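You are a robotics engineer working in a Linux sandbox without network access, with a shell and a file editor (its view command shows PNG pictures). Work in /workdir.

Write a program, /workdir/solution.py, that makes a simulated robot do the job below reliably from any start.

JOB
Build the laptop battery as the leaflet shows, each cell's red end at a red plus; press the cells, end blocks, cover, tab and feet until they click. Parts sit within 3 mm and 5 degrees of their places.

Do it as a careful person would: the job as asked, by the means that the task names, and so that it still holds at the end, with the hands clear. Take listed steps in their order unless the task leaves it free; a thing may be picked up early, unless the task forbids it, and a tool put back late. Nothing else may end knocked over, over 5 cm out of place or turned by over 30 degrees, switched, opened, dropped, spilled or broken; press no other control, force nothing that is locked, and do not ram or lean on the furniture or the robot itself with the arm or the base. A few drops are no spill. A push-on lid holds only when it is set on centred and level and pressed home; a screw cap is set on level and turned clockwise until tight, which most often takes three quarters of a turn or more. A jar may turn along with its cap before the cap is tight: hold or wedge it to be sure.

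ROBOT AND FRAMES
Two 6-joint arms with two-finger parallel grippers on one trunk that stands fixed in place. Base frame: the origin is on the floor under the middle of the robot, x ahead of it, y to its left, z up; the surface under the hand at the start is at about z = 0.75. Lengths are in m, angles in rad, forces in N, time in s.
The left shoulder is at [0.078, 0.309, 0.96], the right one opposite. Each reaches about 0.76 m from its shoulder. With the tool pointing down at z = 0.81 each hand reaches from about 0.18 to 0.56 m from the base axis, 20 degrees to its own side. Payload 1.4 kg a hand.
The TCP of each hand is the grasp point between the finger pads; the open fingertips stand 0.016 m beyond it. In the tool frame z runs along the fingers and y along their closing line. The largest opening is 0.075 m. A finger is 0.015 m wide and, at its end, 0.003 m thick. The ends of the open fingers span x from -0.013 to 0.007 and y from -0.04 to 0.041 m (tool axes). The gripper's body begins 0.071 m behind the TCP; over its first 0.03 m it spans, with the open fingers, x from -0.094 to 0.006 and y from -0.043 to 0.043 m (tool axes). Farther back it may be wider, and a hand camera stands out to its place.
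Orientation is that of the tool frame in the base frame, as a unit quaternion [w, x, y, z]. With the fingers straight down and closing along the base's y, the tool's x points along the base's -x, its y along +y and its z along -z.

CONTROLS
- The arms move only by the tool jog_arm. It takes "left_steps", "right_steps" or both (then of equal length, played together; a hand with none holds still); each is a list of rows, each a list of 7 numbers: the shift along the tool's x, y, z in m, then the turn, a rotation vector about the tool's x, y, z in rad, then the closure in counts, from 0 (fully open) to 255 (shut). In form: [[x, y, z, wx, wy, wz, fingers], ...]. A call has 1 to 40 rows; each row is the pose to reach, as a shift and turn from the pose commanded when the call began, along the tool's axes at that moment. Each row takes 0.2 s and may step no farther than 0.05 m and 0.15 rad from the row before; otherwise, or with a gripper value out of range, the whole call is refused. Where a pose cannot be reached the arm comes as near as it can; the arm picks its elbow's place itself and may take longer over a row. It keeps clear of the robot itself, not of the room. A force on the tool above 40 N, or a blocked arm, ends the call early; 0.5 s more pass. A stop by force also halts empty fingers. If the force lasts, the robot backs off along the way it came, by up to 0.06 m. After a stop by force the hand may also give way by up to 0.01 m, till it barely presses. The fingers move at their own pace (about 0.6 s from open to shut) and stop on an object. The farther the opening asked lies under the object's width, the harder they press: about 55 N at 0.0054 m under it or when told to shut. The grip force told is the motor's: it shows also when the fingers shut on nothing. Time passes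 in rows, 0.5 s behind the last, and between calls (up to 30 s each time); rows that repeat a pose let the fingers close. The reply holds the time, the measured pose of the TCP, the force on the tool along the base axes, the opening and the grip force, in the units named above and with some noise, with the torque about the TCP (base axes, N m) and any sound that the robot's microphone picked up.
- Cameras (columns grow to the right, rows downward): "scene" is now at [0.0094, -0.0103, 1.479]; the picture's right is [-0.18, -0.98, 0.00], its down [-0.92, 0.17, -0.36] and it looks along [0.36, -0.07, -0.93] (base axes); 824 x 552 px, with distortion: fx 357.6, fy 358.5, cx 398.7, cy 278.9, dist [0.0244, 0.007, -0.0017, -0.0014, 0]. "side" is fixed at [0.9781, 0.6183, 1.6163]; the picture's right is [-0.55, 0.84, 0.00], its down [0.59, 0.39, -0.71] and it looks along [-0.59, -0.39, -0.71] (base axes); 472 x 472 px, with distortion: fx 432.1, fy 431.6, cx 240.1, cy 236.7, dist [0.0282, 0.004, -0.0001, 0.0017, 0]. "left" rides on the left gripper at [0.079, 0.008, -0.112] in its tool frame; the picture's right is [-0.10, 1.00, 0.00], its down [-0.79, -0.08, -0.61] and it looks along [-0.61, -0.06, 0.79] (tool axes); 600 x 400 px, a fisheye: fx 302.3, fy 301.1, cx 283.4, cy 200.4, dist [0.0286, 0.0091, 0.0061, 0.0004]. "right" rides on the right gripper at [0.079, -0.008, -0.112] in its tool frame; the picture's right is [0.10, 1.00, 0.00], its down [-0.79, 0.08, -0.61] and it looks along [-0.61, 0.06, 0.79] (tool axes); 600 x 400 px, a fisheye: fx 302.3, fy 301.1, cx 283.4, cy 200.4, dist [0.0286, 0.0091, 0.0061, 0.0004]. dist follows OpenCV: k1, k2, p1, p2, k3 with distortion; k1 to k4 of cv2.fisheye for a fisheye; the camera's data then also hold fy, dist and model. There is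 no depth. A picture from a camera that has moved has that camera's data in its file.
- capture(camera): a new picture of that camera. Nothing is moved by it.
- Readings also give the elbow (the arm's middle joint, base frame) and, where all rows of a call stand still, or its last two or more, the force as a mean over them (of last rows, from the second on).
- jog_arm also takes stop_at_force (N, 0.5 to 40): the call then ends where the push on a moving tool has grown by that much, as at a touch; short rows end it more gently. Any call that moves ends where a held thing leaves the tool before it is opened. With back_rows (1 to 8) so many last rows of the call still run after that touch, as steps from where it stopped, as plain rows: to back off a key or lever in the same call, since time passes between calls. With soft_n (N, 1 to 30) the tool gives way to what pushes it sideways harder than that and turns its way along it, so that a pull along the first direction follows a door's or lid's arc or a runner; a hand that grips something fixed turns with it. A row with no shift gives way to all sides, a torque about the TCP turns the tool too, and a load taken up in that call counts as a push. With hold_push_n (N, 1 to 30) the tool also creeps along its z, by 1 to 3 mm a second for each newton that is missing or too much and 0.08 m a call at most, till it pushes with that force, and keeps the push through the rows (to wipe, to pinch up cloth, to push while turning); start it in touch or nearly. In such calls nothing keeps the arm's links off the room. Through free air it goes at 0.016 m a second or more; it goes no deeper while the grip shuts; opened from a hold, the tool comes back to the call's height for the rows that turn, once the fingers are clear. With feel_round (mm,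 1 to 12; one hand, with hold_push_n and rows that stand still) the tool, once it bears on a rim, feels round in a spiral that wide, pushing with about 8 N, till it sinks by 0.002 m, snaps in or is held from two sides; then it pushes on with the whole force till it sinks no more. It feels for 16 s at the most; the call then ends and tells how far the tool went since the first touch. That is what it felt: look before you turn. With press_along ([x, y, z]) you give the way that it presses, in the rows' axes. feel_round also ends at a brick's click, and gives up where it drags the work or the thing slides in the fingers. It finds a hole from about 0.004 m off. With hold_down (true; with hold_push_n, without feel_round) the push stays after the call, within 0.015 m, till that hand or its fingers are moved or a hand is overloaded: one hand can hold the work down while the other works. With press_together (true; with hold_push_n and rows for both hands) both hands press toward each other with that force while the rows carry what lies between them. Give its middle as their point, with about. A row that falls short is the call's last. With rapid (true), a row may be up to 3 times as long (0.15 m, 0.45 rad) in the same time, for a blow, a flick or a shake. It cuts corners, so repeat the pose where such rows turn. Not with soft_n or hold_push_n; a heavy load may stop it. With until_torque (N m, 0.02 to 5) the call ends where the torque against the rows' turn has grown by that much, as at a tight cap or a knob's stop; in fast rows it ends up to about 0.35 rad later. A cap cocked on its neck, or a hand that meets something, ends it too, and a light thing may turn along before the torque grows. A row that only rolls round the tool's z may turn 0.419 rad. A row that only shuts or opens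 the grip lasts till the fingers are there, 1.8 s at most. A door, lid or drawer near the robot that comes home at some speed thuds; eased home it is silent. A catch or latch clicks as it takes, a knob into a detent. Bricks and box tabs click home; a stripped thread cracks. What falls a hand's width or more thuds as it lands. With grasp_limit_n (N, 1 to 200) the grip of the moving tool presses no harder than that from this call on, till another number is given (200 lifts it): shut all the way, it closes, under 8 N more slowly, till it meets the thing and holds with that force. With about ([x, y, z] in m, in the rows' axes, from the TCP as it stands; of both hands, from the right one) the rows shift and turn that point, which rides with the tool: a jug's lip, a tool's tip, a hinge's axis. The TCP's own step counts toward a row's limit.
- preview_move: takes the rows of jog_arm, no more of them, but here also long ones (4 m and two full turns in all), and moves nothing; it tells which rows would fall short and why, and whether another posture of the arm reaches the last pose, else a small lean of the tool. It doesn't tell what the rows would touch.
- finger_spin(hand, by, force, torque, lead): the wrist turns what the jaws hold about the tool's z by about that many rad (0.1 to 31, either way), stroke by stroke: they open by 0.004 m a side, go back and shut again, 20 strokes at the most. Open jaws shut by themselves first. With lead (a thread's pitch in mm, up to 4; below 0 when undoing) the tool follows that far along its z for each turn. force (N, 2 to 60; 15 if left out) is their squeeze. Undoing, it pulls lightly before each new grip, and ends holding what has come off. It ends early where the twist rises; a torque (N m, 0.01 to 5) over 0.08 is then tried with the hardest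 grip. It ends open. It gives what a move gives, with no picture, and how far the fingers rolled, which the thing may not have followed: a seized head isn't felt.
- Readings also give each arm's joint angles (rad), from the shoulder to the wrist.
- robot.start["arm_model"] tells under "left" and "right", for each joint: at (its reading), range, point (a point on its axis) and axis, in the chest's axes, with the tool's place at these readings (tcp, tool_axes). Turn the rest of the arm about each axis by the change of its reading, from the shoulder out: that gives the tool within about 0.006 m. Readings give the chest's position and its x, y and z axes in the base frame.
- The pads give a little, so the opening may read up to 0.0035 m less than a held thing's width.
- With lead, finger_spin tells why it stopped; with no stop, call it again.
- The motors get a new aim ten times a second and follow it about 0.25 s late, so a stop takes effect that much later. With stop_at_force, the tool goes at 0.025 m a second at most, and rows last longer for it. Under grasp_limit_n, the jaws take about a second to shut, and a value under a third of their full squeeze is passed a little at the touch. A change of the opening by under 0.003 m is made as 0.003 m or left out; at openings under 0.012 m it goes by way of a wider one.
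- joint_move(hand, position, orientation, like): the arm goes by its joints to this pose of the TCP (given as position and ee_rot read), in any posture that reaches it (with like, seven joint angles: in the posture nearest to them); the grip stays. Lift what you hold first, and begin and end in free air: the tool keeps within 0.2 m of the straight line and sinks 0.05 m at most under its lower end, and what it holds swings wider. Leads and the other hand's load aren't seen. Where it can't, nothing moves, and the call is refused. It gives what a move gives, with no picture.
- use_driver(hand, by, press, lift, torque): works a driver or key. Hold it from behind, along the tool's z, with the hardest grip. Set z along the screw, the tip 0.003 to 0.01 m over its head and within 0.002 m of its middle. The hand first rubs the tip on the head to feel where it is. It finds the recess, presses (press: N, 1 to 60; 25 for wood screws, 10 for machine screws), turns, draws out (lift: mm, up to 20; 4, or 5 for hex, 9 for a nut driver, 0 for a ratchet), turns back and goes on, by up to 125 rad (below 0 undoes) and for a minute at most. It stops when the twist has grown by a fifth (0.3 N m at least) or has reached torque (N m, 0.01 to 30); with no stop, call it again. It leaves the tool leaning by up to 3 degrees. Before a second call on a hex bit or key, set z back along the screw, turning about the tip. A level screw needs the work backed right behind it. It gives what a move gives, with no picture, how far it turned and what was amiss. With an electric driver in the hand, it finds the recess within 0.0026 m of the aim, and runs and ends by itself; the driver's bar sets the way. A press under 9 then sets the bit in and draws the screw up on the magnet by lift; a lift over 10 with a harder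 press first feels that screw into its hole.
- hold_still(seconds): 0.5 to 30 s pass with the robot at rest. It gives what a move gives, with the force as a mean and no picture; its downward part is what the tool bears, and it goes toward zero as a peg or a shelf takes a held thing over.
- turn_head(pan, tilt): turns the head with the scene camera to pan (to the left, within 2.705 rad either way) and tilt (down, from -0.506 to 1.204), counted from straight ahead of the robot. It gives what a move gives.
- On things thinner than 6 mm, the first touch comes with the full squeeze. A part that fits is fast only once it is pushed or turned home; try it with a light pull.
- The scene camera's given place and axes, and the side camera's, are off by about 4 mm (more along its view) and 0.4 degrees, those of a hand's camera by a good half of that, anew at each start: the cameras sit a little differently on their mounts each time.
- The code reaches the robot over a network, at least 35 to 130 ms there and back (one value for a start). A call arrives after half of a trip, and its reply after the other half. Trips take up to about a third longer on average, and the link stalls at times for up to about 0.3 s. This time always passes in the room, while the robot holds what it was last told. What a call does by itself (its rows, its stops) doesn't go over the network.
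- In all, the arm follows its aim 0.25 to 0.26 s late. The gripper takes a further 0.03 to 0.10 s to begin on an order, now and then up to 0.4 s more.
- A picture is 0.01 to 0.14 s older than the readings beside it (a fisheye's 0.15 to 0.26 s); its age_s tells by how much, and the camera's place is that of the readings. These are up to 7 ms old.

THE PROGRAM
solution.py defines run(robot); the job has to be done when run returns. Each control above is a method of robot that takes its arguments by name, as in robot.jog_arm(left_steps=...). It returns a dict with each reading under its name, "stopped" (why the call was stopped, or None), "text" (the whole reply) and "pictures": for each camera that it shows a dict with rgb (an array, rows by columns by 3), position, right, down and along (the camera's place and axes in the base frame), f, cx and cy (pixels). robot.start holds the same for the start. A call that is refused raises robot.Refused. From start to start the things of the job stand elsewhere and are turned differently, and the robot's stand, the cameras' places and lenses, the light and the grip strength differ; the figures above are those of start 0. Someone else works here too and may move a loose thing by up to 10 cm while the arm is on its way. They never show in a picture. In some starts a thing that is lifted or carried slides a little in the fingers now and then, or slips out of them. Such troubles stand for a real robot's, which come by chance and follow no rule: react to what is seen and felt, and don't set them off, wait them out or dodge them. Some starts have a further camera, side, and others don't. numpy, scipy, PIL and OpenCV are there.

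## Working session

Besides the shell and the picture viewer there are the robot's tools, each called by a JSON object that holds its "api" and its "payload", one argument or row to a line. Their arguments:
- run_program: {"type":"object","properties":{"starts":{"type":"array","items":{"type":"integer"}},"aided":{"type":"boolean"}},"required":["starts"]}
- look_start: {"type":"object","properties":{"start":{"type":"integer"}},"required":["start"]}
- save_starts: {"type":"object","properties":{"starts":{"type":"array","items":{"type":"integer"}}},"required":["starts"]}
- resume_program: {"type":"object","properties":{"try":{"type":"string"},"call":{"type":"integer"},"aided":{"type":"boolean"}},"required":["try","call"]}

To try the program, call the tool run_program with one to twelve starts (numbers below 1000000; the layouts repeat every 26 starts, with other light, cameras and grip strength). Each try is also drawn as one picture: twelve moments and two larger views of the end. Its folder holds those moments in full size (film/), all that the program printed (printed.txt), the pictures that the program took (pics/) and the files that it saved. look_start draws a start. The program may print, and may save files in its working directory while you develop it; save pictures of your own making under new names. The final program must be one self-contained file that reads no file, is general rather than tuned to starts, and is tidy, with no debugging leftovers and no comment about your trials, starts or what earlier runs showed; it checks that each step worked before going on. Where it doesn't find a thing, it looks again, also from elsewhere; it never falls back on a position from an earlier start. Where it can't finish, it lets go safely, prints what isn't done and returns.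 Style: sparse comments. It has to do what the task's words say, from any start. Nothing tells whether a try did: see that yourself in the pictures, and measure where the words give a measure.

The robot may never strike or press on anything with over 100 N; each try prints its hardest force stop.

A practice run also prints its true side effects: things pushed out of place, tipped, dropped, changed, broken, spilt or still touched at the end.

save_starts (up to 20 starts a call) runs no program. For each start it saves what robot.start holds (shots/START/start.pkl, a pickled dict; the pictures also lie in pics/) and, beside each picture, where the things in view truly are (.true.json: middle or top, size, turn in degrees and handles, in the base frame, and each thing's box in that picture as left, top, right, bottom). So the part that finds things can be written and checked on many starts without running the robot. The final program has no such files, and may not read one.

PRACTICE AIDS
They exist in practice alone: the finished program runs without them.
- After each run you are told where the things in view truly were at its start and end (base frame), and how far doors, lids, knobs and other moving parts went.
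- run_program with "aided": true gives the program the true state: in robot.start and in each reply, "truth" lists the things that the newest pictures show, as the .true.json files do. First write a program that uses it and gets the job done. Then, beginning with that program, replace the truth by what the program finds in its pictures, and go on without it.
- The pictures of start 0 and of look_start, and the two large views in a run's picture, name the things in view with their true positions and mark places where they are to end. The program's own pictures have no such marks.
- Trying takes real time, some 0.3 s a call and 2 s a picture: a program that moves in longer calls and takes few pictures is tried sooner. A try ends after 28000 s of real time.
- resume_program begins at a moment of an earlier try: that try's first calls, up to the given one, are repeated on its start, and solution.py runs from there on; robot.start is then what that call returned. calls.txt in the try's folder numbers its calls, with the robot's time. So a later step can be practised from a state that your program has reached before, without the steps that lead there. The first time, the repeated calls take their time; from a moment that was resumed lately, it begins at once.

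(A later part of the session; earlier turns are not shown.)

```bash
cd /workdir; cat src/10_math.py src/20_kin.py src/60_arm.py
```

```text
"""Builds the laptop battery of the leaflet with two arms.

Lengths are in mm. The work frame has its origin on the mat under the middle of the
shell: x runs along the shell toward the blue block, y away from the robot, z up.
"""
import contextlib
import copy
import functools
import itertools

import cv2
import numpy as np
from scipy import ndimage
from scipy.spatial import ConvexHull
from scipy.spatial.transform import Rotation

DEG = np.pi / 180
EX, EY, EZ = np.eye(3)


# ---------------------------------------------------------------- poses

def pose(shift=(0, 0, 0), turn=None):
    """A 4x4 pose from a shift and a rotation vector or matrix."""
    T = np.eye(4)
    T[:3, 3] = shift
    if turn is not None:
        T[:3, :3] = turn if np.ndim(turn) == 2 else cv2.Rodrigues(np.array(turn, float))[0]
    return T


def turned(axis, angle):
    return pose(turn=np.asarray(axis) * angle)


def raised(T, height):
    return pose((0, 0, height)) @ T


def inv(T):
    return np.linalg.inv(T)


def apply(T, points):
    return np.asarray(points, float) @ T[:3, :3].T + T[:3, 3]


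def unit(v):
    return v / np.maximum(np.linalg.norm(v, axis=-1, keepdims=True), 1e-9)


def norm(v):
    return np.linalg.norm(v, axis=-1)


def nudged(T, step):
    """T shifted and turned about its own origin, both along the outer axes."""
    return pose(T[:3, 3] + step[:3], pose(turn=step[3:])[:3, :3] @ T[:3, :3])


def offset(A, B):
    """The step for which nudged(B, step) is A."""
    return np.r_[A[:3, 3] - B[:3, 3], Rotation.from_matrix(A[:3, :3] @ B[:3, :3].T).as_rotvec()]


def spread(shift, turn_deg):
    """The covariance of a step with these standard deviations."""
    return np.diag(np.r_[np.ones(3) * shift, np.full(3, DEG) * turn_deg] ** 2)


def plausible(step, cov):
    return step @ np.linalg.solve(cov, step) < 25
# ---------------------------------------------------------------- kinematics

UPPER_ARM, FOREARM, FOREARM_BEND, WRIST_LINK = 264.0, np.hypot(60, 245), np.arctan2(60, 245), 74.0
WRIST_TO_TCP = np.array([44.0, 0, 166.2])
HAND_BALLS, BALL_RADII = np.array([(-41, 0, -62), (-24, 0, -16), (88, 0, -117)]), np.array([82, 63, 26])
JOINT_LOW = np.array([-2.5, -1.535, 0.30, -1.535, -1.535, -2.059])
JOINT_HIGH = np.array([2.5, 2.059, 3.054, 1.535, 1.535, 2.059])


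class Chain:
    """One arm's kinematics in the base frame; the left arm's joints are mirrored onto the right's."""

    def __init__(self, side):
        self.sign = 1 if side == "right" else -1
        self.root = np.array([60.0, -300.0 * self.sign, 960.0])

    def joints(self, reading):
        a, s = reading, self.sign
        return np.array([s * a[0], a[1], a[3], a[4], s * (a[5] - np.pi / 2), s * a[6]])

    def frames(self, q):
        links = (self.root, (20, 0, 0), (0, 0, UPPER_ARM), (-60, 0, 245), (0, 0, WRIST_LINK), (0, 0, 0))
        T, points, axes = np.eye(4), [], []
        for link, axis, angle in zip(links, (EZ, EY, EY, EY, EX, EZ), q):
            T = T @ pose(link, axis * angle)
            points.append(T[:3, 3])
            axes.append(T[:3, :3] @ axis)
        return T @ pose(WRIST_TO_TCP), np.array(points), np.array(axes)

    def forward(self, q):
        return self.frames(q)[0]

    def jacobian(self, q):
        T, points, axes = self.frames(q)
        return np.vstack([np.cross(axes, T[:3, 3] - points).T, axes.T])

    def room(self, T):
        """How far the hand stays from the robot's platform and shoulder, for one pose or a stack of them."""
        x, y, z = np.moveaxis(HAND_BALLS @ np.swapaxes(T[..., :3, :3], -1, -2) + T[..., None, :3, 3], -1, 0)
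        platform = np.stack([x - 153, np.abs(y) - 423, z - 842], -1)
        shoulder = np.stack([np.hypot(x - self.root[0], y - self.root[1]) - 51, z - 980], -1)
        return np.min(np.minimum(norm(np.maximum(platform, 0)), norm(np.maximum(shoulder, 0))) - BALL_RADII, -1)

    def inverse(self, T):
        """Joint angles for one pose or a stack of them; NaN where the arm is too short."""
        R = T[..., :3, :3]
        wrist = T[..., :3, 3] - R @ WRIST_TO_TCP - self.root
        q1 = np.arctan2(wrist[..., 1], wrist[..., 0])
        c, s = np.cos(q1)[..., None], np.sin(q1)[..., None]
        ahead, aside = c * R[..., 0, :] + s * R[..., 1, :], c * R[..., 1, :] - s * R[..., 0, :]
        pitch = np.arctan2(ahead[..., 2], R[..., 2, 2]) % (2 * np.pi)
        out = np.hypot(wrist[..., 0], wrist[..., 1]) - 20 - WRIST_LINK * np.sin(pitch)
        up = wrist[..., 2] - WRIST_LINK * np.cos(pitch)
        cosine = (out ** 2 + up ** 2 - UPPER_ARM ** 2 - FOREARM ** 2) / (2 * UPPER_ARM * FOREARM)
        bend = np.arccos(np.where(np.abs(cosine) <= 1, cosine, np.nan))
        q2 = np.arctan2(out, up) - np.arctan2(FOREARM * np.sin(bend), UPPER_ARM + FOREARM * np.cos(bend))
        q3 = bend + FOREARM_BEND
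        q5 = -np.arcsin(np.clip(aside[..., 2], -1, 1))
        return np.stack([q1, q2, q3, pitch - q2 - q3, q5, np.arctan2(aside[..., 0], aside[..., 1])], -1)


# ---------------------------------------------------------------- the arms

STIFFNESS = np.array([80.0, 80, 80, 10, 10, 10])
DRAG, DRAG_PER_LOAD = np.array([7, 8, 7, 10, 11.5, 12.5]) / 1000, np.array([0, 1.8, 1.3, 6, 6, 0]) / 1000
DROOP, LATE_ROWS = np.array([0, 4.5, 3.5, -1, 0, 0]) / 1000, np.array([0, 0, 0, 0.6, 0.6, 0.6])
OPEN, PAD_GIVE, GOOD_FIT = 75.0, 0.7, 0.3


class Trouble(Exception):
    """A step did not go as planned."""


def weight_torques(chain, q):
    T, points, axes = chain.frames(q)
    middles = np.array([points[0], points[1:3].mean(0), points[2:4].mean(0), points[3:5].mean(0),
                        *apply(T, [(-44, 0, -140), (-25, 0, -88)])])
    weights = np.array([0, 1.3, 1.0, 0.45, 0.35, 0.58]) * 9.81e-3
    moments = np.array([weights[j:] @ (middles[j:] - points[j]) for j in range(6)])
    return moments[:, 0] * axes[:, 1] - moments[:, 1] * axes[:, 0]


def lever(start, end):
    """Turns a step of a rigid thing at one point into its step at another."""
    L = np.eye(6)
    L[:3, 3:] = np.cross(end - start, np.eye(3))
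    return L


def way_out(T):
    """The direction nearest to straight up in which open fingers slide off a part."""
    closing = T[..., :3, 1]
    return unit(EZ - closing * closing[..., 2:])


def strain(q):
    """How awkward a posture is: a stretched arm aims badly. Infinite where it is out of range."""
    room = np.minimum(q - JOINT_LOW, JOINT_HIGH - q)
    cost = 6 * np.maximum(1.1 - q[..., 2], 0) ** 2 + np.sum(np.maximum(0.4 - room, 0), -1)
    return np.where(np.all(room > (0.1, 0.1, 0.22, 0.1, 0.1, 0.1), -1), cost, np.inf)


class Calibration:
    """A Kalman filter for how the true tool pose follows from the joint readings.

    Its rows of six: the arm's stand, joint zeros, sag, backlash, the tool's seat, and two passing errors.
    """
    PRIOR = np.array([[11, 11, 4, 0.008, 0.008, 0.01], [0.016, 0.016, 0.016, 0.035, 0.035, 0.055],
                      [0, 0.0004, 0.001, 0.003, 0.003, 0], [0.001, 0, 0, 0.0015, 0.0015, 0.0015],
                      [0.6, 0.4, 0.6, 0.004, 0.004, 0.004]])
    PASSING = np.array([[0.002, 0.001, 0.001, 0.002, 0.002, 0.004], [0.4, 0.4, 0.4, 0.001, 0.001, 0.001]])

    def __init__(self, chain, bench_pose):
        self.chain, self.stand = chain, inv(bench_pose) @ pose(chain.root)
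        self.x = np.zeros((7, 6))
        self.x[2:4] = np.array([[0, 0.8, 0.5, 9, 3, 0], [2, 0, 0, 1, 1, 3]]) / 1000
        self.P = np.diag(np.vstack([self.PRIOR, self.PASSING]).ravel() ** 2)

    @property
    def base(self):
        return nudged(self.stand, self.x[0]) @ pose(-self.chain.root)

    @property
    def seat(self):
        return nudged(np.eye(4), self.x[4] + self.x[6])

    def factors(self, q, heading):
        load = weight_torques(self.chain, q)
        return np.array([np.ones(6), load, np.tanh(load / 0.03 - 2 * heading), np.zeros(6), np.ones(6)])

    def bend(self, q, heading):
        return np.sum(self.x[1:6] * self.factors(q, heading), 0)

    def tool(self, q, heading):
        return self.base @ self.chain.forward(q + self.bend(q, heading)) @ self.seat

    def rough_joints(self, T):
        return self.chain.inverse(inv(self.base) @ T @ inv(self.seat)) - self.x[1]

    def joints(self, T, heading):
        q = self.rough_joints(T)
        return q + self.x[1] - self.bend(q, heading) if np.all(np.isfinite(q)) else q

    def sensitivity(self, q, heading):
        T = self.tool(q, heading)
        by_joint = np.kron(np.eye(2), self.stand[:3, :3]) @ self.chain.jacobian(q + self.x[1])
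        blocks = [lever(self.stand[:3, 3], T[:3, 3])] + [by_joint * f for f in self.factors(q, heading)]
        blocks[4] = np.kron(np.eye(2), T[:3, :3])
        return np.hstack(blocks + [blocks[4]])

    def restart(self, q, heading, T):
        """Gives up its certainty and jumps to the tool's pose as seen."""
        P, H = np.diag(np.vstack([self.PRIOR, self.PASSING]).ravel() ** 2), self.sensitivity(q, heading)
        gain = P @ H.T @ np.linalg.inv(H @ P @ H.T + spread(1.5, 0.5))
        for _ in range(2):
            self.x += (gain @ offset(T, self.tool(q, heading))).reshape(-1, 6)
        self.P = P - gain @ H @ P

    def fade(self, keep):
        """Lets the passing errors decay to this share."""
        scale = np.r_[np.ones(30), np.full(12, keep)]
        self.x[5:] *= keep
        self.P = self.P * np.outer(scale, scale)
        self.P += np.diag(np.r_[self.PRIOR.ravel() * 0.02, self.PASSING.ravel()] ** 2) * (1 - keep ** 2)


class Arm:
    """Moves one hand in the work frame, leading each joint by what its friction holds back."""

    def __init__(self, robot, side):
        self.robot, self.side, self.chain = robot, side, Chain(side)
        self.calibration, self.heard = None, []
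        self.heading, self.trim = np.zeros(6), np.zeros((3, 6))
        self.take(robot.start)
        self.command, self.in_step, self.seen_at = self.q, False, self.q
        self.opening, self.load, self.hold, self.parked = OPEN, None, None, True
        self.parking = self.chain.inverse(pose((200, -430 * self.chain.sign, 960)) @ turned(EY, np.pi))
        self.ready = np.r_[0.1 * self.chain.sign, self.parking[1:]]
        self.mount = inv(self.read_pose) @ told_pose(robot.start["pictures"][side])

    def take(self, reply):
        w, x, y, z = reply[self.side + "_ee_rot"]
        self.read_pose = pose(np.array(reply[self.side + "_position"]) * 1000, Rotation.from_quat([x, y, z, w]).as_matrix())
        q = self.chain.joints(reply[self.side + "_joint angles"])
        J = self.chain.jacobian(q)[:3]
        miss = self.read_pose[:3, 3] - self.chain.forward(q)[:3, 3]
        self.q = q + J.T @ np.linalg.solve(J @ J.T + 1e4 * np.eye(3), miss)
        self.width = reply[self.side + "_grip_width"] * 1000
        self.force = np.array(reply[self.side + "_ft_force"])
        self.reply = reply
        self.heard += [line for line in reply.get("text", "").splitlines() if line.startswith("heard")]

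    @property
    def tool(self):
        return self.calibration.tool(self.q, self.heading)

    def joints_for(self, T, heading=None):
        q = self.calibration.joints(T, self.heading if heading is None else heading)
        if not np.all((q > JOINT_LOW) & (q < JOINT_HIGH)):
            raise Trouble(f"the {self.side} hand cannot reach")
        return q

    def strain_at(self, T):
        room = self.chain.room(inv(self.calibration.base) @ T)
        return np.where(room > 12, strain(self.calibration.rough_joints(T)) + np.maximum(25 - room, 0) / 8, np.inf)

    def pointing(self, point, in_tool, twist=0.0, lean=0.0):
        """The pose that puts a point of the tool on a point, leaning out little more than asked, and its cost."""
        x, y, _ = point - self.calibration.stand[:3, 3]
        leans = np.arange(lean, 43, 2) * DEG
        poses = np.array([pose(point, EZ * np.arctan2(y, x)) @ turned(EY, np.pi - a) for a in leans])
        poses = poses @ turned(EZ, twist * DEG) @ pose(-np.array(in_tool))
        costs = self.strain_at(poses) + 2 * leans
        costs[[LEAFLET.distance(apply(T, hand_outline(OPEN))).min() < 10 for T in poses]] = np.inf
        return poses[costs.argmin()], costs.min()

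    def lead(self, q, heading):
        drag = DRAG + DRAG_PER_LOAD * np.abs(weight_torques(self.chain, q))
        return heading * drag - DROOP + self.trim[heading.astype(int), range(6)]

    def swing(self, q):
        """A joint move, which also makes the commanded pose known."""
        T = self.chain.forward(q)
        self.take(self.robot.joint_move(hand=self.side, position=(T[:3, 3] / 1000).tolist(),
                                        orientation=np.roll(Rotation.from_matrix(T[:3, :3]).as_quat(), 1).tolist()))
        self.command, self.in_step = q, not self.reply["stopped"]

    def send(self, commands, **options):
        """Plays joint commands, a row each, with more rows where a step is too long."""
        rows = [self.command]
        for q in np.clip(commands, JOINT_LOW, JOINT_HIGH):
            step = offset(self.chain.forward(q), self.chain.forward(rows[-1]))
            rows += list(np.linspace(rows[-1], q, 2 + int(max(norm(step[:3]) / 45, norm(step[3:]) / 0.14)))[1:])
        for first in range(1, len(rows), 40):
            back = inv(self.chain.forward(self.command))
            steps = [offset(back @ self.chain.forward(q), np.eye(4)) / (1000, 1000, 1000, 1, 1, 1) for q in rows[first:first + 40]]
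            counts = float(np.clip(255 * (1 - self.opening / OPEN), 0, 255))
            self.take(self.robot.jog_arm(**{self.side + "_steps": [[*s.tolist(), counts] for s in steps]}, **options))
            self.command = rows[first:first + 40][-1]
            if self.reply["stopped"] or "out of reach" in self.reply["text"]:
                self.command, self.in_step = self.q, False
                raise Trouble(f"the {self.side} arm stopped short: {self.reply['stopped'] or 'out of reach'}")

    def follow(self, legs, rest=2):
        """Goes through (joint readings, mm per row) legs and learns from where the last one ends."""
        commands, start, run = [], self.q, np.zeros(6)
        for end, pace in legs:
            step = offset(self.chain.forward(end), self.chain.forward(start))
            count = 1 + int(max(norm(step[:3]), 300 * norm(step[3:]), 300 * np.abs(end - start).max()) / pace)
            heading = np.where(np.abs(end - start) > 0.0015, np.sign(end - start), self.heading)
            run, self.heading = run * (heading == self.heading) + np.abs(end - start), heading
            commands += list(np.linspace(start + self.lead(start, heading), end + self.lead(end, heading), count + 1)[1:])
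            start = end
        self.send(commands + commands[-1:] * rest)
        if rest > 1 and np.abs(start - self.q).max() > 0.06:
            self.command, self.in_step = self.q, False
            raise Trouble(f"the {self.side} arm did not arrive")
        if rest > 1 and pace < 10:
            self.trim[self.heading.astype(int), range(6)] += 0.25 * np.clip(start - self.q, -0.01, 0.01) * (run > 0.012)

    def go(self, T, pace=40.0, rest=2):
        """A joint-space move that eases in over its last stretch."""
        end = self.joints_for(T)
        way = max(norm(T[:3, 3] - self.tool[:3, 3]), 300 * np.abs(end - self.q).max(), 1)
        legs = [(end + (self.q - end) * left / way, min(pace, fast)) for left, fast in ((32, 40), (12, 20)) if way > left + 3]
        self.follow(legs + [(end, min(pace, 4.5))], rest)

    def land(self, T):
        """Comes down to a pose, again if the joints stick too far from it."""
        for slack in (1.3, 1.6, 2.0, 3.0):
            self.go(T, 5)
            miss = offset(self.tool, T)
            note("landed", miss)
            if abs(miss[2]) < slack and norm(miss[:2]) < slack + 1:
                return
            self.back_off(12)
        raise Trouble(f"something is in the way of the {self.side} hand")

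    def lowest(self, T):
        return apply(T, self.outline)[:, 2].min()

    @property
    def outline(self):
        held = [apply(self.hold, self.load.kind.hull.corners)] if self.load else []
        return np.vstack([hand_outline(max(self.width, self.opening)), *held])

    @property
    def held_solids(self):
        return moved(self.load.model, self.tool @ self.hold) if self.load else []

    def cruise(self, end, height):
        """Rises to the height and swings to the joint angles, over what is low and round the leaflet."""
        if self.lowest(self.tool) < height - 6:
            self.follow([(self.joints_for(raised(self.tool, height - self.lowest(self.tool))), 20)], rest=0)
        outline, path = self.outline, np.linspace(self.q, end, 3 + int(np.abs(end - self.q).max() / 0.11))[1:-1]
        for q in path:
            for _ in range(50):
                points = apply(self.calibration.tool(q, self.heading), outline)
                if LEAFLET.distance(points).min() < 30:
                    q[0] -= 0.01
                elif points[:, 2].min() < height - 3 or min(clearance(points, LAPTOPS), self.chain.room(self.chain.forward(q))) < 14:
                    q[1] -= 0.01
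                else:
                    break
        self.follow([(q, 42) for q in path] + [(end, 15)])

    def bear(self, legs, point):
        """Goes through (pose, force, rows) legs, bearing with that force on what a point of the tool touches."""
        commands, last = [], self.q
        for T, force, rows in legs:
            q = self.joints_for(T)
            heading = np.where(np.abs(q - last) > 0.002, np.sign(q - last), 0.0)
            heading[1] = 1
            torques = force @ lever(T[:3, 3], apply(T, point))[:3] @ self.calibration.sensitivity(q, heading)[:, 6:12] / 1000
            start = commands[-1] if commands else self.q + self.lead(q, heading)
            end = q + self.lead(q, heading) + (1 / STIFFNESS + self.calibration.x[2]) * torques
            commands += [*np.linspace(start, end, rows + 1)[1:-1] + (q - last) / rows * LATE_ROWS, end]
            last, self.heading = q, np.where(heading != 0, heading, self.heading)
        self.send(commands)

    def back_off(self, distance=25.0):
        self.follow([(self.joints_for(pose(distance * way_out(self.tool)) @ self.tool), 12)], rest=1)

    def regain_step(self):
        """After a stop the commanded pose is unknown: rises into free air and sets it anew."""
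        for attempt in range(4):
            if self.in_step:
                return
            with contextlib.suppress(Trouble):
                if self.lowest(self.tool) < 50:
                    self.send([self.joints_for(raised(self.tool, 30))] * 2)
            with contextlib.suppress(self.robot.Refused):
                self.swing(self.q + (self.parking - self.q) * attempt / 3)

    def grip(self, opening, **options):
        self.opening = opening
        self.send([self.command] * 2, **options)

    def picture(self):
        view = View(self.robot.capture(camera=self.side)["pictures"][self.side], self.mount)
        view.hide(hand_solids(self.width)[:5], 3)
        self.calibration.fade(0.9 * np.exp(-norm(self.q - self.seen_at) / 0.3))
        self.seen_at, view.T = self.q, self.tool @ self.mount
        return view

    def fit_mount(self, view):
        """Finds where the camera sits from the outline of the fingers."""
        bare = copy.copy(view)
        bare.T, bare.hidden = self.mount, np.zeros_like(view.hidden)
        backdrop = box(both(2000), both(2000), (300, 310), MAT)
        fit = align(bare, finger_solids(self.width), np.eye(4), spread(1.5, 0.2), [backdrop], 2.5)
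        return inv(fit.T) @ self.mount

    def relocate(self, view, world, others):
        """Seeks the camera's pose far and wide, and starts the calibration anew if one fits clearly better."""
        trial, fits = copy.copy(view), []
        for cov in (spread(0.7, 0.2), spread(11, 3), spread(8, 2), spread(5, 1)):
            pivot = pose(apply(trial.T, 120 * EZ))
            fits.append(align(trial, moved(world, inv(pivot)), pivot, cov, others, 4.0))
            trial.T = pivot @ inv(fits[-1].T) @ trial.T
        if fits[-1].count > 300 and fits[-1].score > max(fits[0].score + 0.08, 0.42):
            note("RELOCATE", *(f"{f.score:.2f}/{f.count}" for f in fits), offset(trial.T @ inv(self.mount), self.tool))
            self.calibration.restart(self.q, self.heading, trial.T @ inv(self.mount))
            view.T = self.tool @ self.mount

    def register(self, view, body, others):
        """Fits a body to the picture and shares the correction between the body and the calibration."""
        filter_ = self.calibration
        H = lever(self.tool[:3, 3], body.T[:3, 3]) @ filter_.sensitivity(self.q, self.heading)
        S = H @ filter_.P @ H.T + body.cov + spread(0.12, 0.04)
        fit = align(view, body.model, body.T, S, others, 4.0)
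        if fit.score > GOOD_FIT:
            gain = np.linalg.inv(S)
            pull, learnt = gain @ offset(fit.T, body.T), gain @ (S - fit.cov) @ gain
            filter_.x -= (filter_.P @ H.T @ pull).reshape(-1, 6)
            filter_.P -= filter_.P @ H.T @ learnt @ H @ filter_.P
            body.T, body.cov = nudged(body.T, body.cov @ pull), body.cov - body.cov @ learnt @ body.cov
            view.T = self.tool @ self.mount
        self.last_fit = fit  # dbg
```

```bash
cd /workdir; cat src/70_plan.py src/80_scene.py
```

```text
# ---------------------------------------------------------------- planning the grasps

class Seat:
    """A part's place in the battery and how it is eased into it.

    It rests `proud` above its place until it clicks. Each slide is an (x, y) offset from which the
    part is dragged to its place, and the height of its sole meanwhile, just under the rim.
    """

    def __init__(self, name, kind, middle, proud, slides):
        self.name, self.kind, self.T, self.proud, self.slides = name, kind, pose(middle), proud, slides
        self.clicks = kind not in (BOARD, CUTOUT)
        self.most_cant = 27 if kind is CELL else 0 if self.clicks else 12
        self.dip = -5.0 if kind is COVER else 5.0 if kind in (CELL, BOARD) else 2.2
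        self.drag = 4.5 if kind in (GAUGE, BLOCK) else 3.0
        self.signs = [(1, 1), (1, -1)] * 2 if kind in (GAUGE, BLOCK) else [(1, 1), (-1, -1), (-1, 1), (1, -1)]
        self.slack = (3, 5) if kind is CELL else (2, 2)
        turns = (1, 6, 1.5) if kind is CELL else np.degrees(np.minimum(2.5 / kind.size[[1, 0, 0]], 0.1))
        self.doubt = spread((1.5, 1.5, proud / 2 + 0.7), turns)
        self.ways = [self.T] if kind in (CELL, COVER) else [self.T, self.T @ turned(EZ, np.pi)]


COVER_TOP = COVER_RAISE + COVER_HEIGHT
SEATS = [Seat("gauge", GAUGE, (-115.45, 0, 12.5), 1.5, [((2.5, 0), 12), ((0, 2.5), 8.5)]),
         Seat("contact block", BLOCK, (115.45, 0, 12.5), 1.5, [((-2.5, 0), 12), ((0, 2.5), 8.5)]),
         *(Seat(f"cell {i + 1}", CELL, (x, y, 12), 7, [((2.2, 0), 12.5)]) for i, (x, y) in enumerate(BAYS)),
         Seat("board", BOARD, (-30, 0, 12), 3, [((3, 1.5), 10.4)]),
         Seat("cutout", CUTOUT, (68, 0, 12), 3, [((2.5, 1.5), 9.9)]),
         Seat("cover", COVER, (0, 0, COVER_TOP - COVER_HEIGHT / 2), 1.5, [((2, 0), 13)]),
         *(Seat(name, kind, (x, y, COVER_TOP + kind.size[2] / 2), 1.4, [((2, 2), COVER_TOP + 0.9)])
           for name, kind, (x, y, _, _) in zip(("left foot", "right foot", "tab"), (FOOT, FOOT, TAB), CLIPS))]

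# How far the fingertips stay above a part's underside when they close along its x or y.
TIP_HEIGHTS = {GAUGE: {0: 9.5, 1: 6.5}, BLOCK: {0: 9.5, 1: 6.5}, CELL: {0: 4.8, 1: 5.3}, BOARD: {1: 12}, CUTOUT: {0: 11.5, 1: 12},
               COVER: {1: 4.0}, FOOT: {0: 3.5, 1: 3.5}, TAB: {0: 3.2, 1: 3.2}}
PICK_GAP = 10.0
HAND_SLACK = 0.05 * np.maximum(norm(HAND_POINTS - FINGER_TIP * EZ) - 8, 0)


def hand_clearances(poses, widths, solids, enough=5.0):
    """How close the hand comes to the solids in each pose; its far parts are given more room."""
    if len(poses) > 800:
        return np.concatenate([hand_clearances(poses[i:i + 800], widths[i:i + 800], solids) for i in range(0, len(poses), 800)])
    points = (hand_outline(widths) @ poses[:, :3, :3].transpose(0, 2, 1) + poses[:, None, :3, 3]).reshape(-1, 3)
    order = np.argsort(points[:, 2])
    points, least = points[order], np.full(len(poses), enough)
    for solid in solids:
        low, high = solid.corners.min(0) - 12, solid.corners.max(0) + 12
        x, y, _ = points[:np.searchsorted(points[:, 2], high[2])].T
        near = np.flatnonzero((x > low[0]) & (x < high[0]) & (y > low[1]) & (y < high[1]))
        trial, point = np.divmod(order[near], len(HAND_POINTS))
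        np.minimum.at(least, trial, solid.distance(points[near]) - HAND_SLACK[point])
    return least


class Grasps:
    """Tool poses in a part's frame from which it can be set down turned by `lying`.

    Each also comes canted, one finger lower than the other: a cell does not mind, and a block rocks a little.
    """
    CANTS = np.array([0, -6, 6, -12, 12, -19, 19, -27, 27, -35, 35, -43, 43])

    def __init__(self, kind, lying=np.eye(4), rolling=False, lift=0.0):
        size, found = np.abs(lying[:3, :3]) @ kind.size, []
        heights = TIP_HEIGHTS[kind] if lying[2, 2] > 0.5 else {axis: max(size[2] - 9, 3) for axis in (0, 1) if size[axis] < 60}
        for axis, sign in itertools.product(heights if rolling or kind is not CELL else [1], (1, -1)):
            closing, along, length = sign * np.eye(3)[axis], np.eye(3)[1 - axis], size[1 - axis]
            shifts = np.array([0, -0.5, 0.5, -1, 1]) * (0.4 * length - 12) if length > 50 else [0]
            cants = np.array([turned(along, cant * DEG) for cant in self.CANTS])
            for lean, shift in itertools.product(np.arange(-72, 73, 4) if rolling else np.arange(-44, 45, 4), shifts):
                R = pose(turn=closing * lean * DEG)[:3, :3] @ np.c_[np.cross(EZ, closing), closing, -EZ]
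                if rolling and abs(lean) > 29:
                    height = max(size[2] / 2 - 5, 3)
                    tips = along * (shift - np.sign(R[:, 2] @ along) * max(3 + 6 * abs(R[:, 0] @ along) - length / 2, 0))
                else:
                    height = min(heights[axis], size[2] - 5.5)
                    tips = along * (shift - R[:, 0] @ along * 6 * np.clip(-lean / 45, -1, 1))
                tips += EZ * (height - size[2] / 2 + 6 * abs(R[2, 0]))
                pivot = pose(EZ * height / 2 * (kind is not CELL))
                cost = 0.6 * (lean / 35) ** 2 + 8 * (shift / length) ** 2 + 0.3 * max(7 + height - size[2], 0) + 4 * (size[axis] > 60)
                found.append((inv(lying) @ pivot @ cants @ inv(pivot) @ pose(tips, R) @ pose(-(FINGER_TIP + lift) * EZ),
                              size[axis], cost + lift ** 2))
        self.kind, self.lying = kind, lying
        self.poses, self.widths, self.costs = (np.array(column) for column in zip(*found))

    def best(self, extra_costs, count):
        """The cheapest grasps once these costs are added."""
        few, costs = copy.copy(self), self.costs + extra_costs
        few.chosen = np.argsort(costs)[:min(count, np.isfinite(costs).sum())]
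        few.poses, few.widths, few.costs = self.poses[few.chosen], self.widths[few.chosen], costs[few.chosen]
        return few

    def only(self, i, extra_cost=0.0):
        return self.best(np.where(np.arange(len(self.costs)) == i, extra_cost, np.inf), 1)

    def rate(self, arm, places, most_cant, gap=PICK_GAP, fixed=(), loose=(), ample=2.5):
        """For each place of the part and each grasp the least cost, infinite if it is impossible, and the tool's pose."""
        cants = self.CANTS[np.abs(self.CANTS) <= most_cant]
        tools = np.array(places)[:, None, None] @ self.poses[:, :len(cants)]
        above = tools.copy()
        above[..., :3, 3] += 45 * way_out(tools)
        costs = np.maximum(arm.strain_at(tools), arm.strain_at(above)) + (cants / (25 if self.kind is CELL else 11)) ** 2
        for solids, least, ample in ((fixed, 0.0, ample), (loose, -4, 4)):
            possible = np.nonzero(np.isfinite(costs))
            if solids and len(possible[0]):
                room = hand_clearances(tools[possible], self.widths[possible[1]] + gap, solids)
                costs[possible] += np.where(room > least, 0.25 * np.maximum(ample - room, 0) ** 2, np.inf)
        return costs.min(2), np.take_along_axis(tools, costs.argmin(2)[..., None, None, None], 2)[:, :, 0]


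class Move:
    """One carry: the tool's poses at both ends and the part's pose in the tool. A final move ends at the seat."""

    def __init__(self, cost, arm, grasp, gap, take, leave, final):
        self.cost, self.arm, self.grasp, self.width, self.gap, self.final = cost, arm, grasp, grasp.widths[0], gap, final
        self.hold, self.take, self.leave = inv(grasp.poses[0, 0]), take, leave


def cheapest(moves):
    return min((move for move in moves if move and np.isfinite(move.cost)), key=lambda move: move.cost, default=None)


def with_up(axis):
    """The turn that lays a part down with one of its sides up."""
    return pose(turn=np.cross(axis, EZ) * np.pi / 2)


class Planner:
    """Finds the best way for a part to its seat: directly, or by way of free spots on the mat."""
    TIGHTNESS = ((0, PICK_GAP), (0, 6), (2, PICK_GAP), (2, 6), (3.5, 8))

    def __init__(self, scene, seat):
        self.arms, self.seat, self.kind, self.loose = scene.arms, seat, seat.kind, scene.loose
        self.fixed = scene.fixed + [box(both(900), both(900), (-300, TABLE))]
        self.targets = [scene.battery.T @ raised(T, seat.proud) for T in seat.ways]
        self.at_seat = functools.cache(self.at_seat)

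    def at_seat(self, arm, lift):
        grasps = Grasps(self.kind, lift=lift)
        return grasps, *grasps.rate(arm, self.targets, self.seat.most_cant, 8 * self.seat.clicks, self.fixed, ample=3.8 if self.kind is CELL else 2.5)

    def ease(self, part):
        """Ranks the parts that could fill the seat; one that lies astray on the battery comes first."""
        move = self.direct(part, 0, PICK_GAP)
        return (move.cost if move else 20) + 3 * part.detours - 100 * np.all(np.abs(part.place[:2]) < (140, 35))

    def direct(self, part, lift, gap):
        moves = []
        for arm in self.arms:
            every, seat_costs, leaves = self.at_seat(arm, lift)
            grasps = every.best(seat_costs.min(0), 200)
            if len(grasps.costs) and (self.kind is CELL or part.T[2, 2] > 0.4):
                (costs,), (takes,) = grasps.rate(arm, [part.T], 45, gap, self.fixed, self.loose())
                costs += grasps.costs + 0.5 * arm.parked
                i = costs.argmin()
                leave = leaves[seat_costs[:, grasps.chosen[i]].argmin(), grasps.chosen[i]]
                moves.append(Move(costs[i], arm, grasps.only(i), gap, takes[i], leave, True))
        return cheapest(moves)

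    def spots(self, part, lying):
        """Free poses on the mat and what it costs to go on from them. Cells go best on the rails, where they cannot roll."""
        half = np.abs(lying[:3, :3]) @ self.kind.size / 2
        grid = itertools.product(np.arange(-270, 271, 45), (-115, -55, -10), np.arange(0, 360, 30))
        spots = [(pose((x, y, half[2]), EZ * yaw * DEG) @ lying, 2.0 * (self.kind is CELL)) for x, y, yaw in grid]
        things = self.loose(part) + [solid for solid in self.fixed if solid.corners[:, 2].max() > 1]
        spots = [(T, cost) for T, cost in spots if clearance(apply(T, self.kind.points[::3]), things, 9) >= 9
                 and np.all(apply(T, 0.6 * self.kind.hull.corners) @ OUTWARD.T < MAT_EDGES - 8)]
        if self.kind is CELL:
            railed = [pose((x, y, half[2]), EZ * yaw) for x, y in RAILS for yaw in (0, np.pi)]
            spots += [(T, 0.0) for T in railed if clearance(apply(T, self.kind.points), self.loose(part), 12) >= 12]
        places, costs = np.array([T for T, _ in spots]).reshape(-1, 4, 4), np.array([cost for _, cost in spots])
        costs = costs + self.onward(places, lying, self.loose(part)) + norm(places[:, :3, 3] - part.place) / 500
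        return places, costs + 2.5 + 2 * part.detours

    def onward(self, places, lying, loose):
        upright = lying[2, 2] > 0.5
        least = (14.0 if upright else 28.0) + np.abs(places[:, 0, 3]) / 100
        for arm in self.arms:
            if upright:
                every, seat_costs, _ = self.at_seat(arm, 0)
                grasps = every.best(seat_costs.min(0), 30)
            else:
                every = Grasps(self.kind, rolling=True)
                grasps = every.best(np.where(np.abs(every.poses[:, 0, :3, 2] @ lying[2, :3] + 0.74) < 0.05, 8.0, np.inf), 12)
            least = np.minimum(least, np.min(grasps.rate(arm, places, 0, PICK_GAP, self.fixed, loose)[0] + grasps.costs, 1, initial=np.inf))
        return least

    def lyings(self, part):
        """How the part may be put down next: it can be rolled by a quarter turn at a time."""
        up = part.T[2, :3]
        if self.kind is CELL or up[2] > 0.6:
            return [np.eye(4)]
        if up[2] < -0.8:
            return [with_up(sign * np.eye(3)[np.argmin(self.kind.size[:2])]) for sign in (1, -1)]
        axis = np.argmax(np.abs(up[:2]))
        return [with_up(np.sign(up[axis]) * np.eye(3)[axis])] + [np.eye(4)] * bool(up[2] > -0.5)

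    def detour(self, part, lying, places, place_costs, lift, gap):
        moves, every = [], Grasps(self.kind, lying, True, lift)
        for arm in self.arms if len(places) else []:
            (costs,), (takes,) = every.rate(arm, [part.T], 45, gap, self.fixed, self.loose())
            for i in every.best(costs, 30).chosen:
                grasp = every.only(i, costs[i] + 0.5 * arm.parked)
                if not cheapest(moves) or grasp.costs[0] + place_costs.min() < cheapest(moves).cost:
                    cost, leave = self.set_down(arm, grasp, places, place_costs, self.loose(part))
                    moves.append(Move(cost, arm, grasp, gap, takes[i], leave, False))
        return cheapest(moves)

    def set_down(self, arm, grasp, places, place_costs, loose):
        """The least cost with one grasp, and the tool's pose. The part may be let go on an edge, to fall flat."""
        closing, up = grasp.poses[0, 0, :3, 1], grasp.lying[2, :3]
        length, height = np.abs([np.cross(closing, up), up]) @ self.kind.size
        tilts = np.array([0, -0.17, 0.17, -0.35, 0.35, -0.55, 0.55]) * np.arctan2(length, height) if length < 50 else [0]
        targets = np.concatenate([raised(places @ turned(closing, a), (length * abs(np.sin(a)) - height * (1 - np.cos(a))) / 2
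                                         * (self.kind is not CELL)) for a in tilts])
        base = np.concatenate([place_costs + grasp.costs[0] + 8 * a ** 2 for a in tilts])
        lowest = np.min((targets @ grasp.poses[0, 0])[:, 2] @ np.c_[HAND_POINTS, np.ones(len(HAND_POINTS))].T - HAND_SLACK, 1)
        short = np.argsort(np.where(lowest > 0.5, base + grasp.rate(arm, targets, 0)[0][:, 0], np.inf))[:60]
        costs, leaves = grasp.rate(arm, targets[short], 0, PICK_GAP, self.fixed + loose)
        costs = costs[:, 0] + base[short]
        return costs.min(), leaves[costs.argmin(), 0]

    def aside(self, part, move):
        """The tool's pose at which to get rid of a part that is already in the hand."""
        places, costs = self.spots(part, move.grasp.lying)
        cost, leave = self.set_down(move.arm, move.grasp, places, costs, self.loose()) if len(places) else (np.inf, None)
        return leave if np.isfinite(cost) else move.take

    def move(self, part):
        """The cheapest next move; the fingers open less and reach less deep only where they have to."""
        best, stations = None, None
        for lift, gap in self.TIGHTNESS:
            best = cheapest([best, self.direct(part, lift, gap)])
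            if best and best.cost < 3.2 + 2 * part.detours + lift ** 2:
                break
            stations = stations or [(lying, *self.spots(part, lying)) for lying in self.lyings(part)]
            best = cheapest([best, *(self.detour(part, *station, lift, gap) for station in stations)])
        return best
# ---------------------------------------------------------------- keeping track of the bench

SWEEP = [(x, y, 0) for x in (340, 220, 90, -40, -180, -300) for y in (50, -120)]


def sliding(shift, turn_deg):
    """The covariance of something that stays flat on its support."""
    return spread((shift, shift, shift / 20), (turn_deg / 20, turn_deg / 20, turn_deg))


class Scene:
    """What lies where, as the cameras show it. One arm works at a time while the other is parked."""

    def __init__(self, robot):
        self.robot, self.arms = robot, [Arm(robot, side) for side in ("right", "left")]
        self.table, *fittings = bench_solids()
        self.bench = Body(fittings, np.eye(4), np.zeros((6, 6)))
        self.battery = Body(shell_solids(), np.eye(4), sliding(0.5, 0.2))
        self.wanted, self.parts, self.doubts = [seat.kind for seat in SEATS], [], []

    @property
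    def fixed(self):
        return [self.table] + CLUTTER + self.bench.solids + self.battery.solids

    @property
    def landmarks(self):
        """The fixed things that could be mistaken for parts."""
        return [solid for solid in self.bench.solids if solid.colour == CREAM] + self.battery.solids + [LEAFLET]

    @property
    def free_height(self):
        return 14 + max(22, *(solid.corners[:, 2].max() for solid in self.battery.solids + self.loose()))

    def loose(self, but=None):
        return [part.hull for part in self.parts if part is not but]

    def park(self, but=None):
        for arm in self.arms:
            if arm is not but and not arm.parked:
                arm.cruise(arm.ready, self.free_height + 10)
                arm.swing(arm.parking)
                arm.parked = True

    def reach(self, arm, T):
        """Brings the tool to a pose from above."""
        self.park(arm)
        if arm.parked:
            arm.swing(arm.ready)
        arm.parked, rise = False, max(self.free_height - arm.lowest(T), 0)
        arm.cruise(arm.joints_for(raised(T, rise * (rise > 4))), self.free_height)
        if rise > 4:
            arm.go(T, 10)

    def head_view(self):
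        """The head camera's view, placed by the mat and the shell, and the work frame in the base frame."""
        self.park()
        picture = self.robot.capture(camera="scene")["pictures"]["scene"]
        view = View(picture, told_pose(picture))
        frame = find_mat(view)
        view.T = inv(frame) @ view.T
        fit = align(view, self.bench.model + self.battery.solids, np.eye(4), spread(6, (0.4, 0.4, 1.5)), [self.table])
        view.T, frame = inv(fit.T) @ view.T, frame @ fit.T
        view.hide([PLATFORM.moved(inv(frame))], 3)
        note("head view", fit.score, view=view)
        if fit.score < 0.2:
            raise Trouble("the mat is not in sight")
        return view, pose((*frame[:2, 3], MAT_HEIGHT), EZ * np.arctan2(frame[1, 0], frame[0, 0]))

    def get_bearings(self, pan):
        for arm in self.arms:
            arm.swing(arm.parking)
            arm.parked = True
        self.robot.turn_head(pan=pan, tilt=1.05)
        view, frame = self.head_view()
        self.parts = []
        self.adopt(Chart(view), self.wanted)
        for arm in self.arms:
            arm.calibration = Calibration(arm.chain, frame)
        for arm in self.arms[::-1]:
            view = self.calibrate(arm)
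        self.check_polarity(view)

    def calibrate(self, arm):
        self.park(arm)
        for i, (x, y, z, twist, lean) in enumerate(((170, -70, 85, 0, -10), (170, -50, 70, -55, 0), (110, -30, 65, 40, 10))):
            T, cost = arm.pointing(np.array([x * arm.chain.sign, y, z]), (0, 0, 0), twist * arm.chain.sign, lean)
            if np.isfinite(cost):
                self.reach(arm, T)
                view = self.look(arm, first=i == 0)
        return view

    def check_polarity(self, view):
        """Turns the plan round if the red pluses lie at the other end of the bays."""
        marks = apply(self.battery.T, [[(x + side, y, FLOOR) for x, y in BAYS] for side in (24, -24)])
        rgb, seen = view.sample(view.project(marks))
        plus, minus = np.sum(tone(rgb)[..., 1] * seen.all(0), 1)
        note("polarity", plus, minus, seen.all(0).sum())
        if minus > plus + 1:
            self.battery.T = self.battery.T @ turned(EZ, np.pi)

    def look(self, arm, first=False):
        """A hand camera's view; the bench and the battery in it correct the arm's calibration."""
        view = arm.picture()
        if first:
            arm.mount = arm.fit_mount(view)
            view.T = arm.tool @ arm.mount
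        before = arm.tool  # dbg
        rest = [self.table] + CLUTTER + self.loose() + arm.held_solids
        self.battery.cov = self.battery.cov + sliding(0.15, 0.05)
        arm.relocate(view, self.bench.solids + self.battery.solids, rest)
        fits = []  # dbg
        for body, other in itertools.permutations((self.bench, self.battery)):
            arm.register(view, body, other.solids + rest)
            fits.append(arm.last_fit)  # dbg
        note("look", arm.side[0], *(f"{f.score:.2f}/{f.count}" for f in fits), offset(arm.tool, before), view=view)
        return view

    def aim(self, place, in_tool, twists=(0,), lean=0.0):
        """The arm that best puts a point of its tool on the place, and its pose."""
        options = [(arm, *arm.pointing(place, in_tool, twist, lean), twist) for arm in self.arms for twist in twists]
        arm, T, cost, _ = min(options, key=lambda option: option[2] + 0.6 * option[0].parked + abs(option[3]) / 150)
        if not np.isfinite(cost):
            raise Trouble("a place is out of reach")
        return arm, T

    def look_at(self, place, in_tool, twists=(0, -50, 50, -90, 90), lean=0.0):
        arm, T = self.aim(np.r_[max(place[0], -275), place[1:]], in_tool, twists, lean)
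        arm.opening = OPEN
        self.reach(arm, raised(T, max(self.free_height - arm.lowest(T), 0)))
        return self.look(arm)

    def doubted(self, kind, place):
        return any(kind is other and norm(place[:2] - there[:2]) < 12 for other, there in self.doubts)

    def adopt(self, chart, kinds):
        """Adds such parts as the chart shows; they may displace small pale guesses that no close look has borne out."""
        sure = [part.hull for part in self.parts if part.charts or part.kind in kinds or part.kind not in (FOOT, GAUGE)]
        for kind, T in find_parts(chart, kinds, self.landmarks + sure, self.doubted):
            self.parts.append(Part(kind, T))
            note("found", kind.name, T, truth=kind)

    def survey(self, view):
        """Lists the parts anew from the head camera's view, except those that lie on the battery."""
        self.parts, missing = [part for part in self.parts if self.on_battery(part)], list(self.wanted)
        for part in self.parts:
            missing.remove(part.kind)
        self.adopt(Chart(view), missing)

    def search(self, kind):
        """Looks for a part with the head camera, then with the hand cameras all over the bench."""
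        if sum(other is kind for other, _ in self.doubts) < 4:
            self.survey(self.head_view()[0])
        for place in SWEEP:
            if not self.count(kind):
                self.adopt(Chart(self.look_at(np.array(place), (-10, 0, 120))), [kind])
        if not self.count(kind):
            self.doubts = []
            raise Trouble(f"no {kind.name} is to be seen")

    def count(self, kind):
        return sum(part.kind is kind for part in self.parts)

    def on_battery(self, part, margin=-2):
        return clearance(apply(part.T, part.kind.points) * (1, 1, 0), [cuboid((*2 * SHELL_HALF, 50)).moved(self.battery.T)]) < margin

    def chart_of(self, part, view):
        chart = Chart(view)
        over_battery = self.on_battery(part, 8)
        apart = [other.hull for other in self.parts if other is not part and (other.charts or norm(other.place - part.place) > 12)]
        chart.leave_out(apart + ([] if over_battery else self.landmarks))
        return chart, over_battery

    def measure(self, part, view):
        """Finds how the part lies from this view and the earlier ones; forgets it if it is not there."""
        kind = part.kind
        chart, over_battery = self.chart_of(part, view)
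        part.charts.append(chart)
        fit = locate(kind, part.charts, part.place)
        if over_battery:
            fit = max((search_propped(kind, part.charts, T) for T in (fit.T, part.T)), key=lambda fit: fit.score)
        note("measure", kind.name, fit.score / fit.count, chart.shows(kind, fit.T), fit.T, truth=kind)
        buried = clearance(fit.T[None, :3, 3], self.battery.solids) < -3
        if buried or not (chart.shows(kind, fit.T) or over_battery and self.shows(chart, part, fit.T)):
            self.parts.remove(part)
            self.doubts.append((kind, part.place))
            self.adopt(chart, [kind])
            raise Trouble(f"the {kind.name} is not where it was")
        part.T = right_way_up(part, fit.T)
        lengthwise = np.r_[part.T[:3, 0] * kind.size[0] / 50, 0, 0, 0]
        self.refine(part, view, (spread(1.5, 3) if over_battery else spread((1, 1, 0.3), (1, 1, 2))) + np.outer(lengthwise, lengthwise))
        self.parts = [other for other in self.parts if other.charts or part.hull.distance(other.place[None])[0] > 0]

    def refine(self, part, view, cov):
        """Fits the part's edges near its pose, and tells whether it is there."""
        fit = align(view, part.model, part.T, cov, self.fixed + self.loose(part), 2.0)
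        there = fit.score > 0.38 or fit.score > 0.2 and self.shows(self.chart_of(part, view)[0], part, fit.T)
        note("refine", part.kind.name, f"{fit.score:.2f}/{fit.count}", there, fit.T, truth=part.kind)
        if there and plausible(offset(fit.T, part.T), cov):
            part.T = fit.T
        return there

    def shows(self, chart, part, T):
        """Whether the part shows at that pose, so far as nothing hides it."""
        sight = apply(T, part.kind.points) - chart.eye
        return chart.shows(part.kind, T, cast(self.fixed + self.loose(part), chart.eye, unit(sight))[0] > norm(sight) - 3)

    def inspect(self, part):
        """Measures a part from above, and from the side too unless it lies plainly flat."""
        for _ in range(2):
            part.charts, place = [], part.place
            self.measure(part, self.look_at(place, (35, 0, 60)))
            if norm(part.place - place) < 15:
                break
        if part.T[2, 2] < 0.99:
            self.measure(part, self.look_at(part.place, (0, 0, 55), (-45, 45)))

    def shell_astray(self, view, held=()):
        """The shell's pose if it rides on one of its brackets, else None."""
        rest = [self.table, *CLUTTER, *self.loose(), *held]
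        seen = align(view, self.bench.model, np.eye(4), spread(1.5, 0.5), self.battery.solids + rest, 4.0).T
        fit = align(view, self.battery.model, seen @ raised(self.battery.T, 2), spread((3, 4, 2), (5, 1.2, 2)),
                    moved(self.bench.model, seen) + rest, 4.0)
        T = inv(seen) @ fit.T
        note("shell", f"{fit.score:.2f}/{fit.count}", T)
        return T if fit.score > 0.35 and fit.count > 250 and T[2, 3] + np.abs(T[2, :2]) @ SHELL_HALF > 4 else None
```

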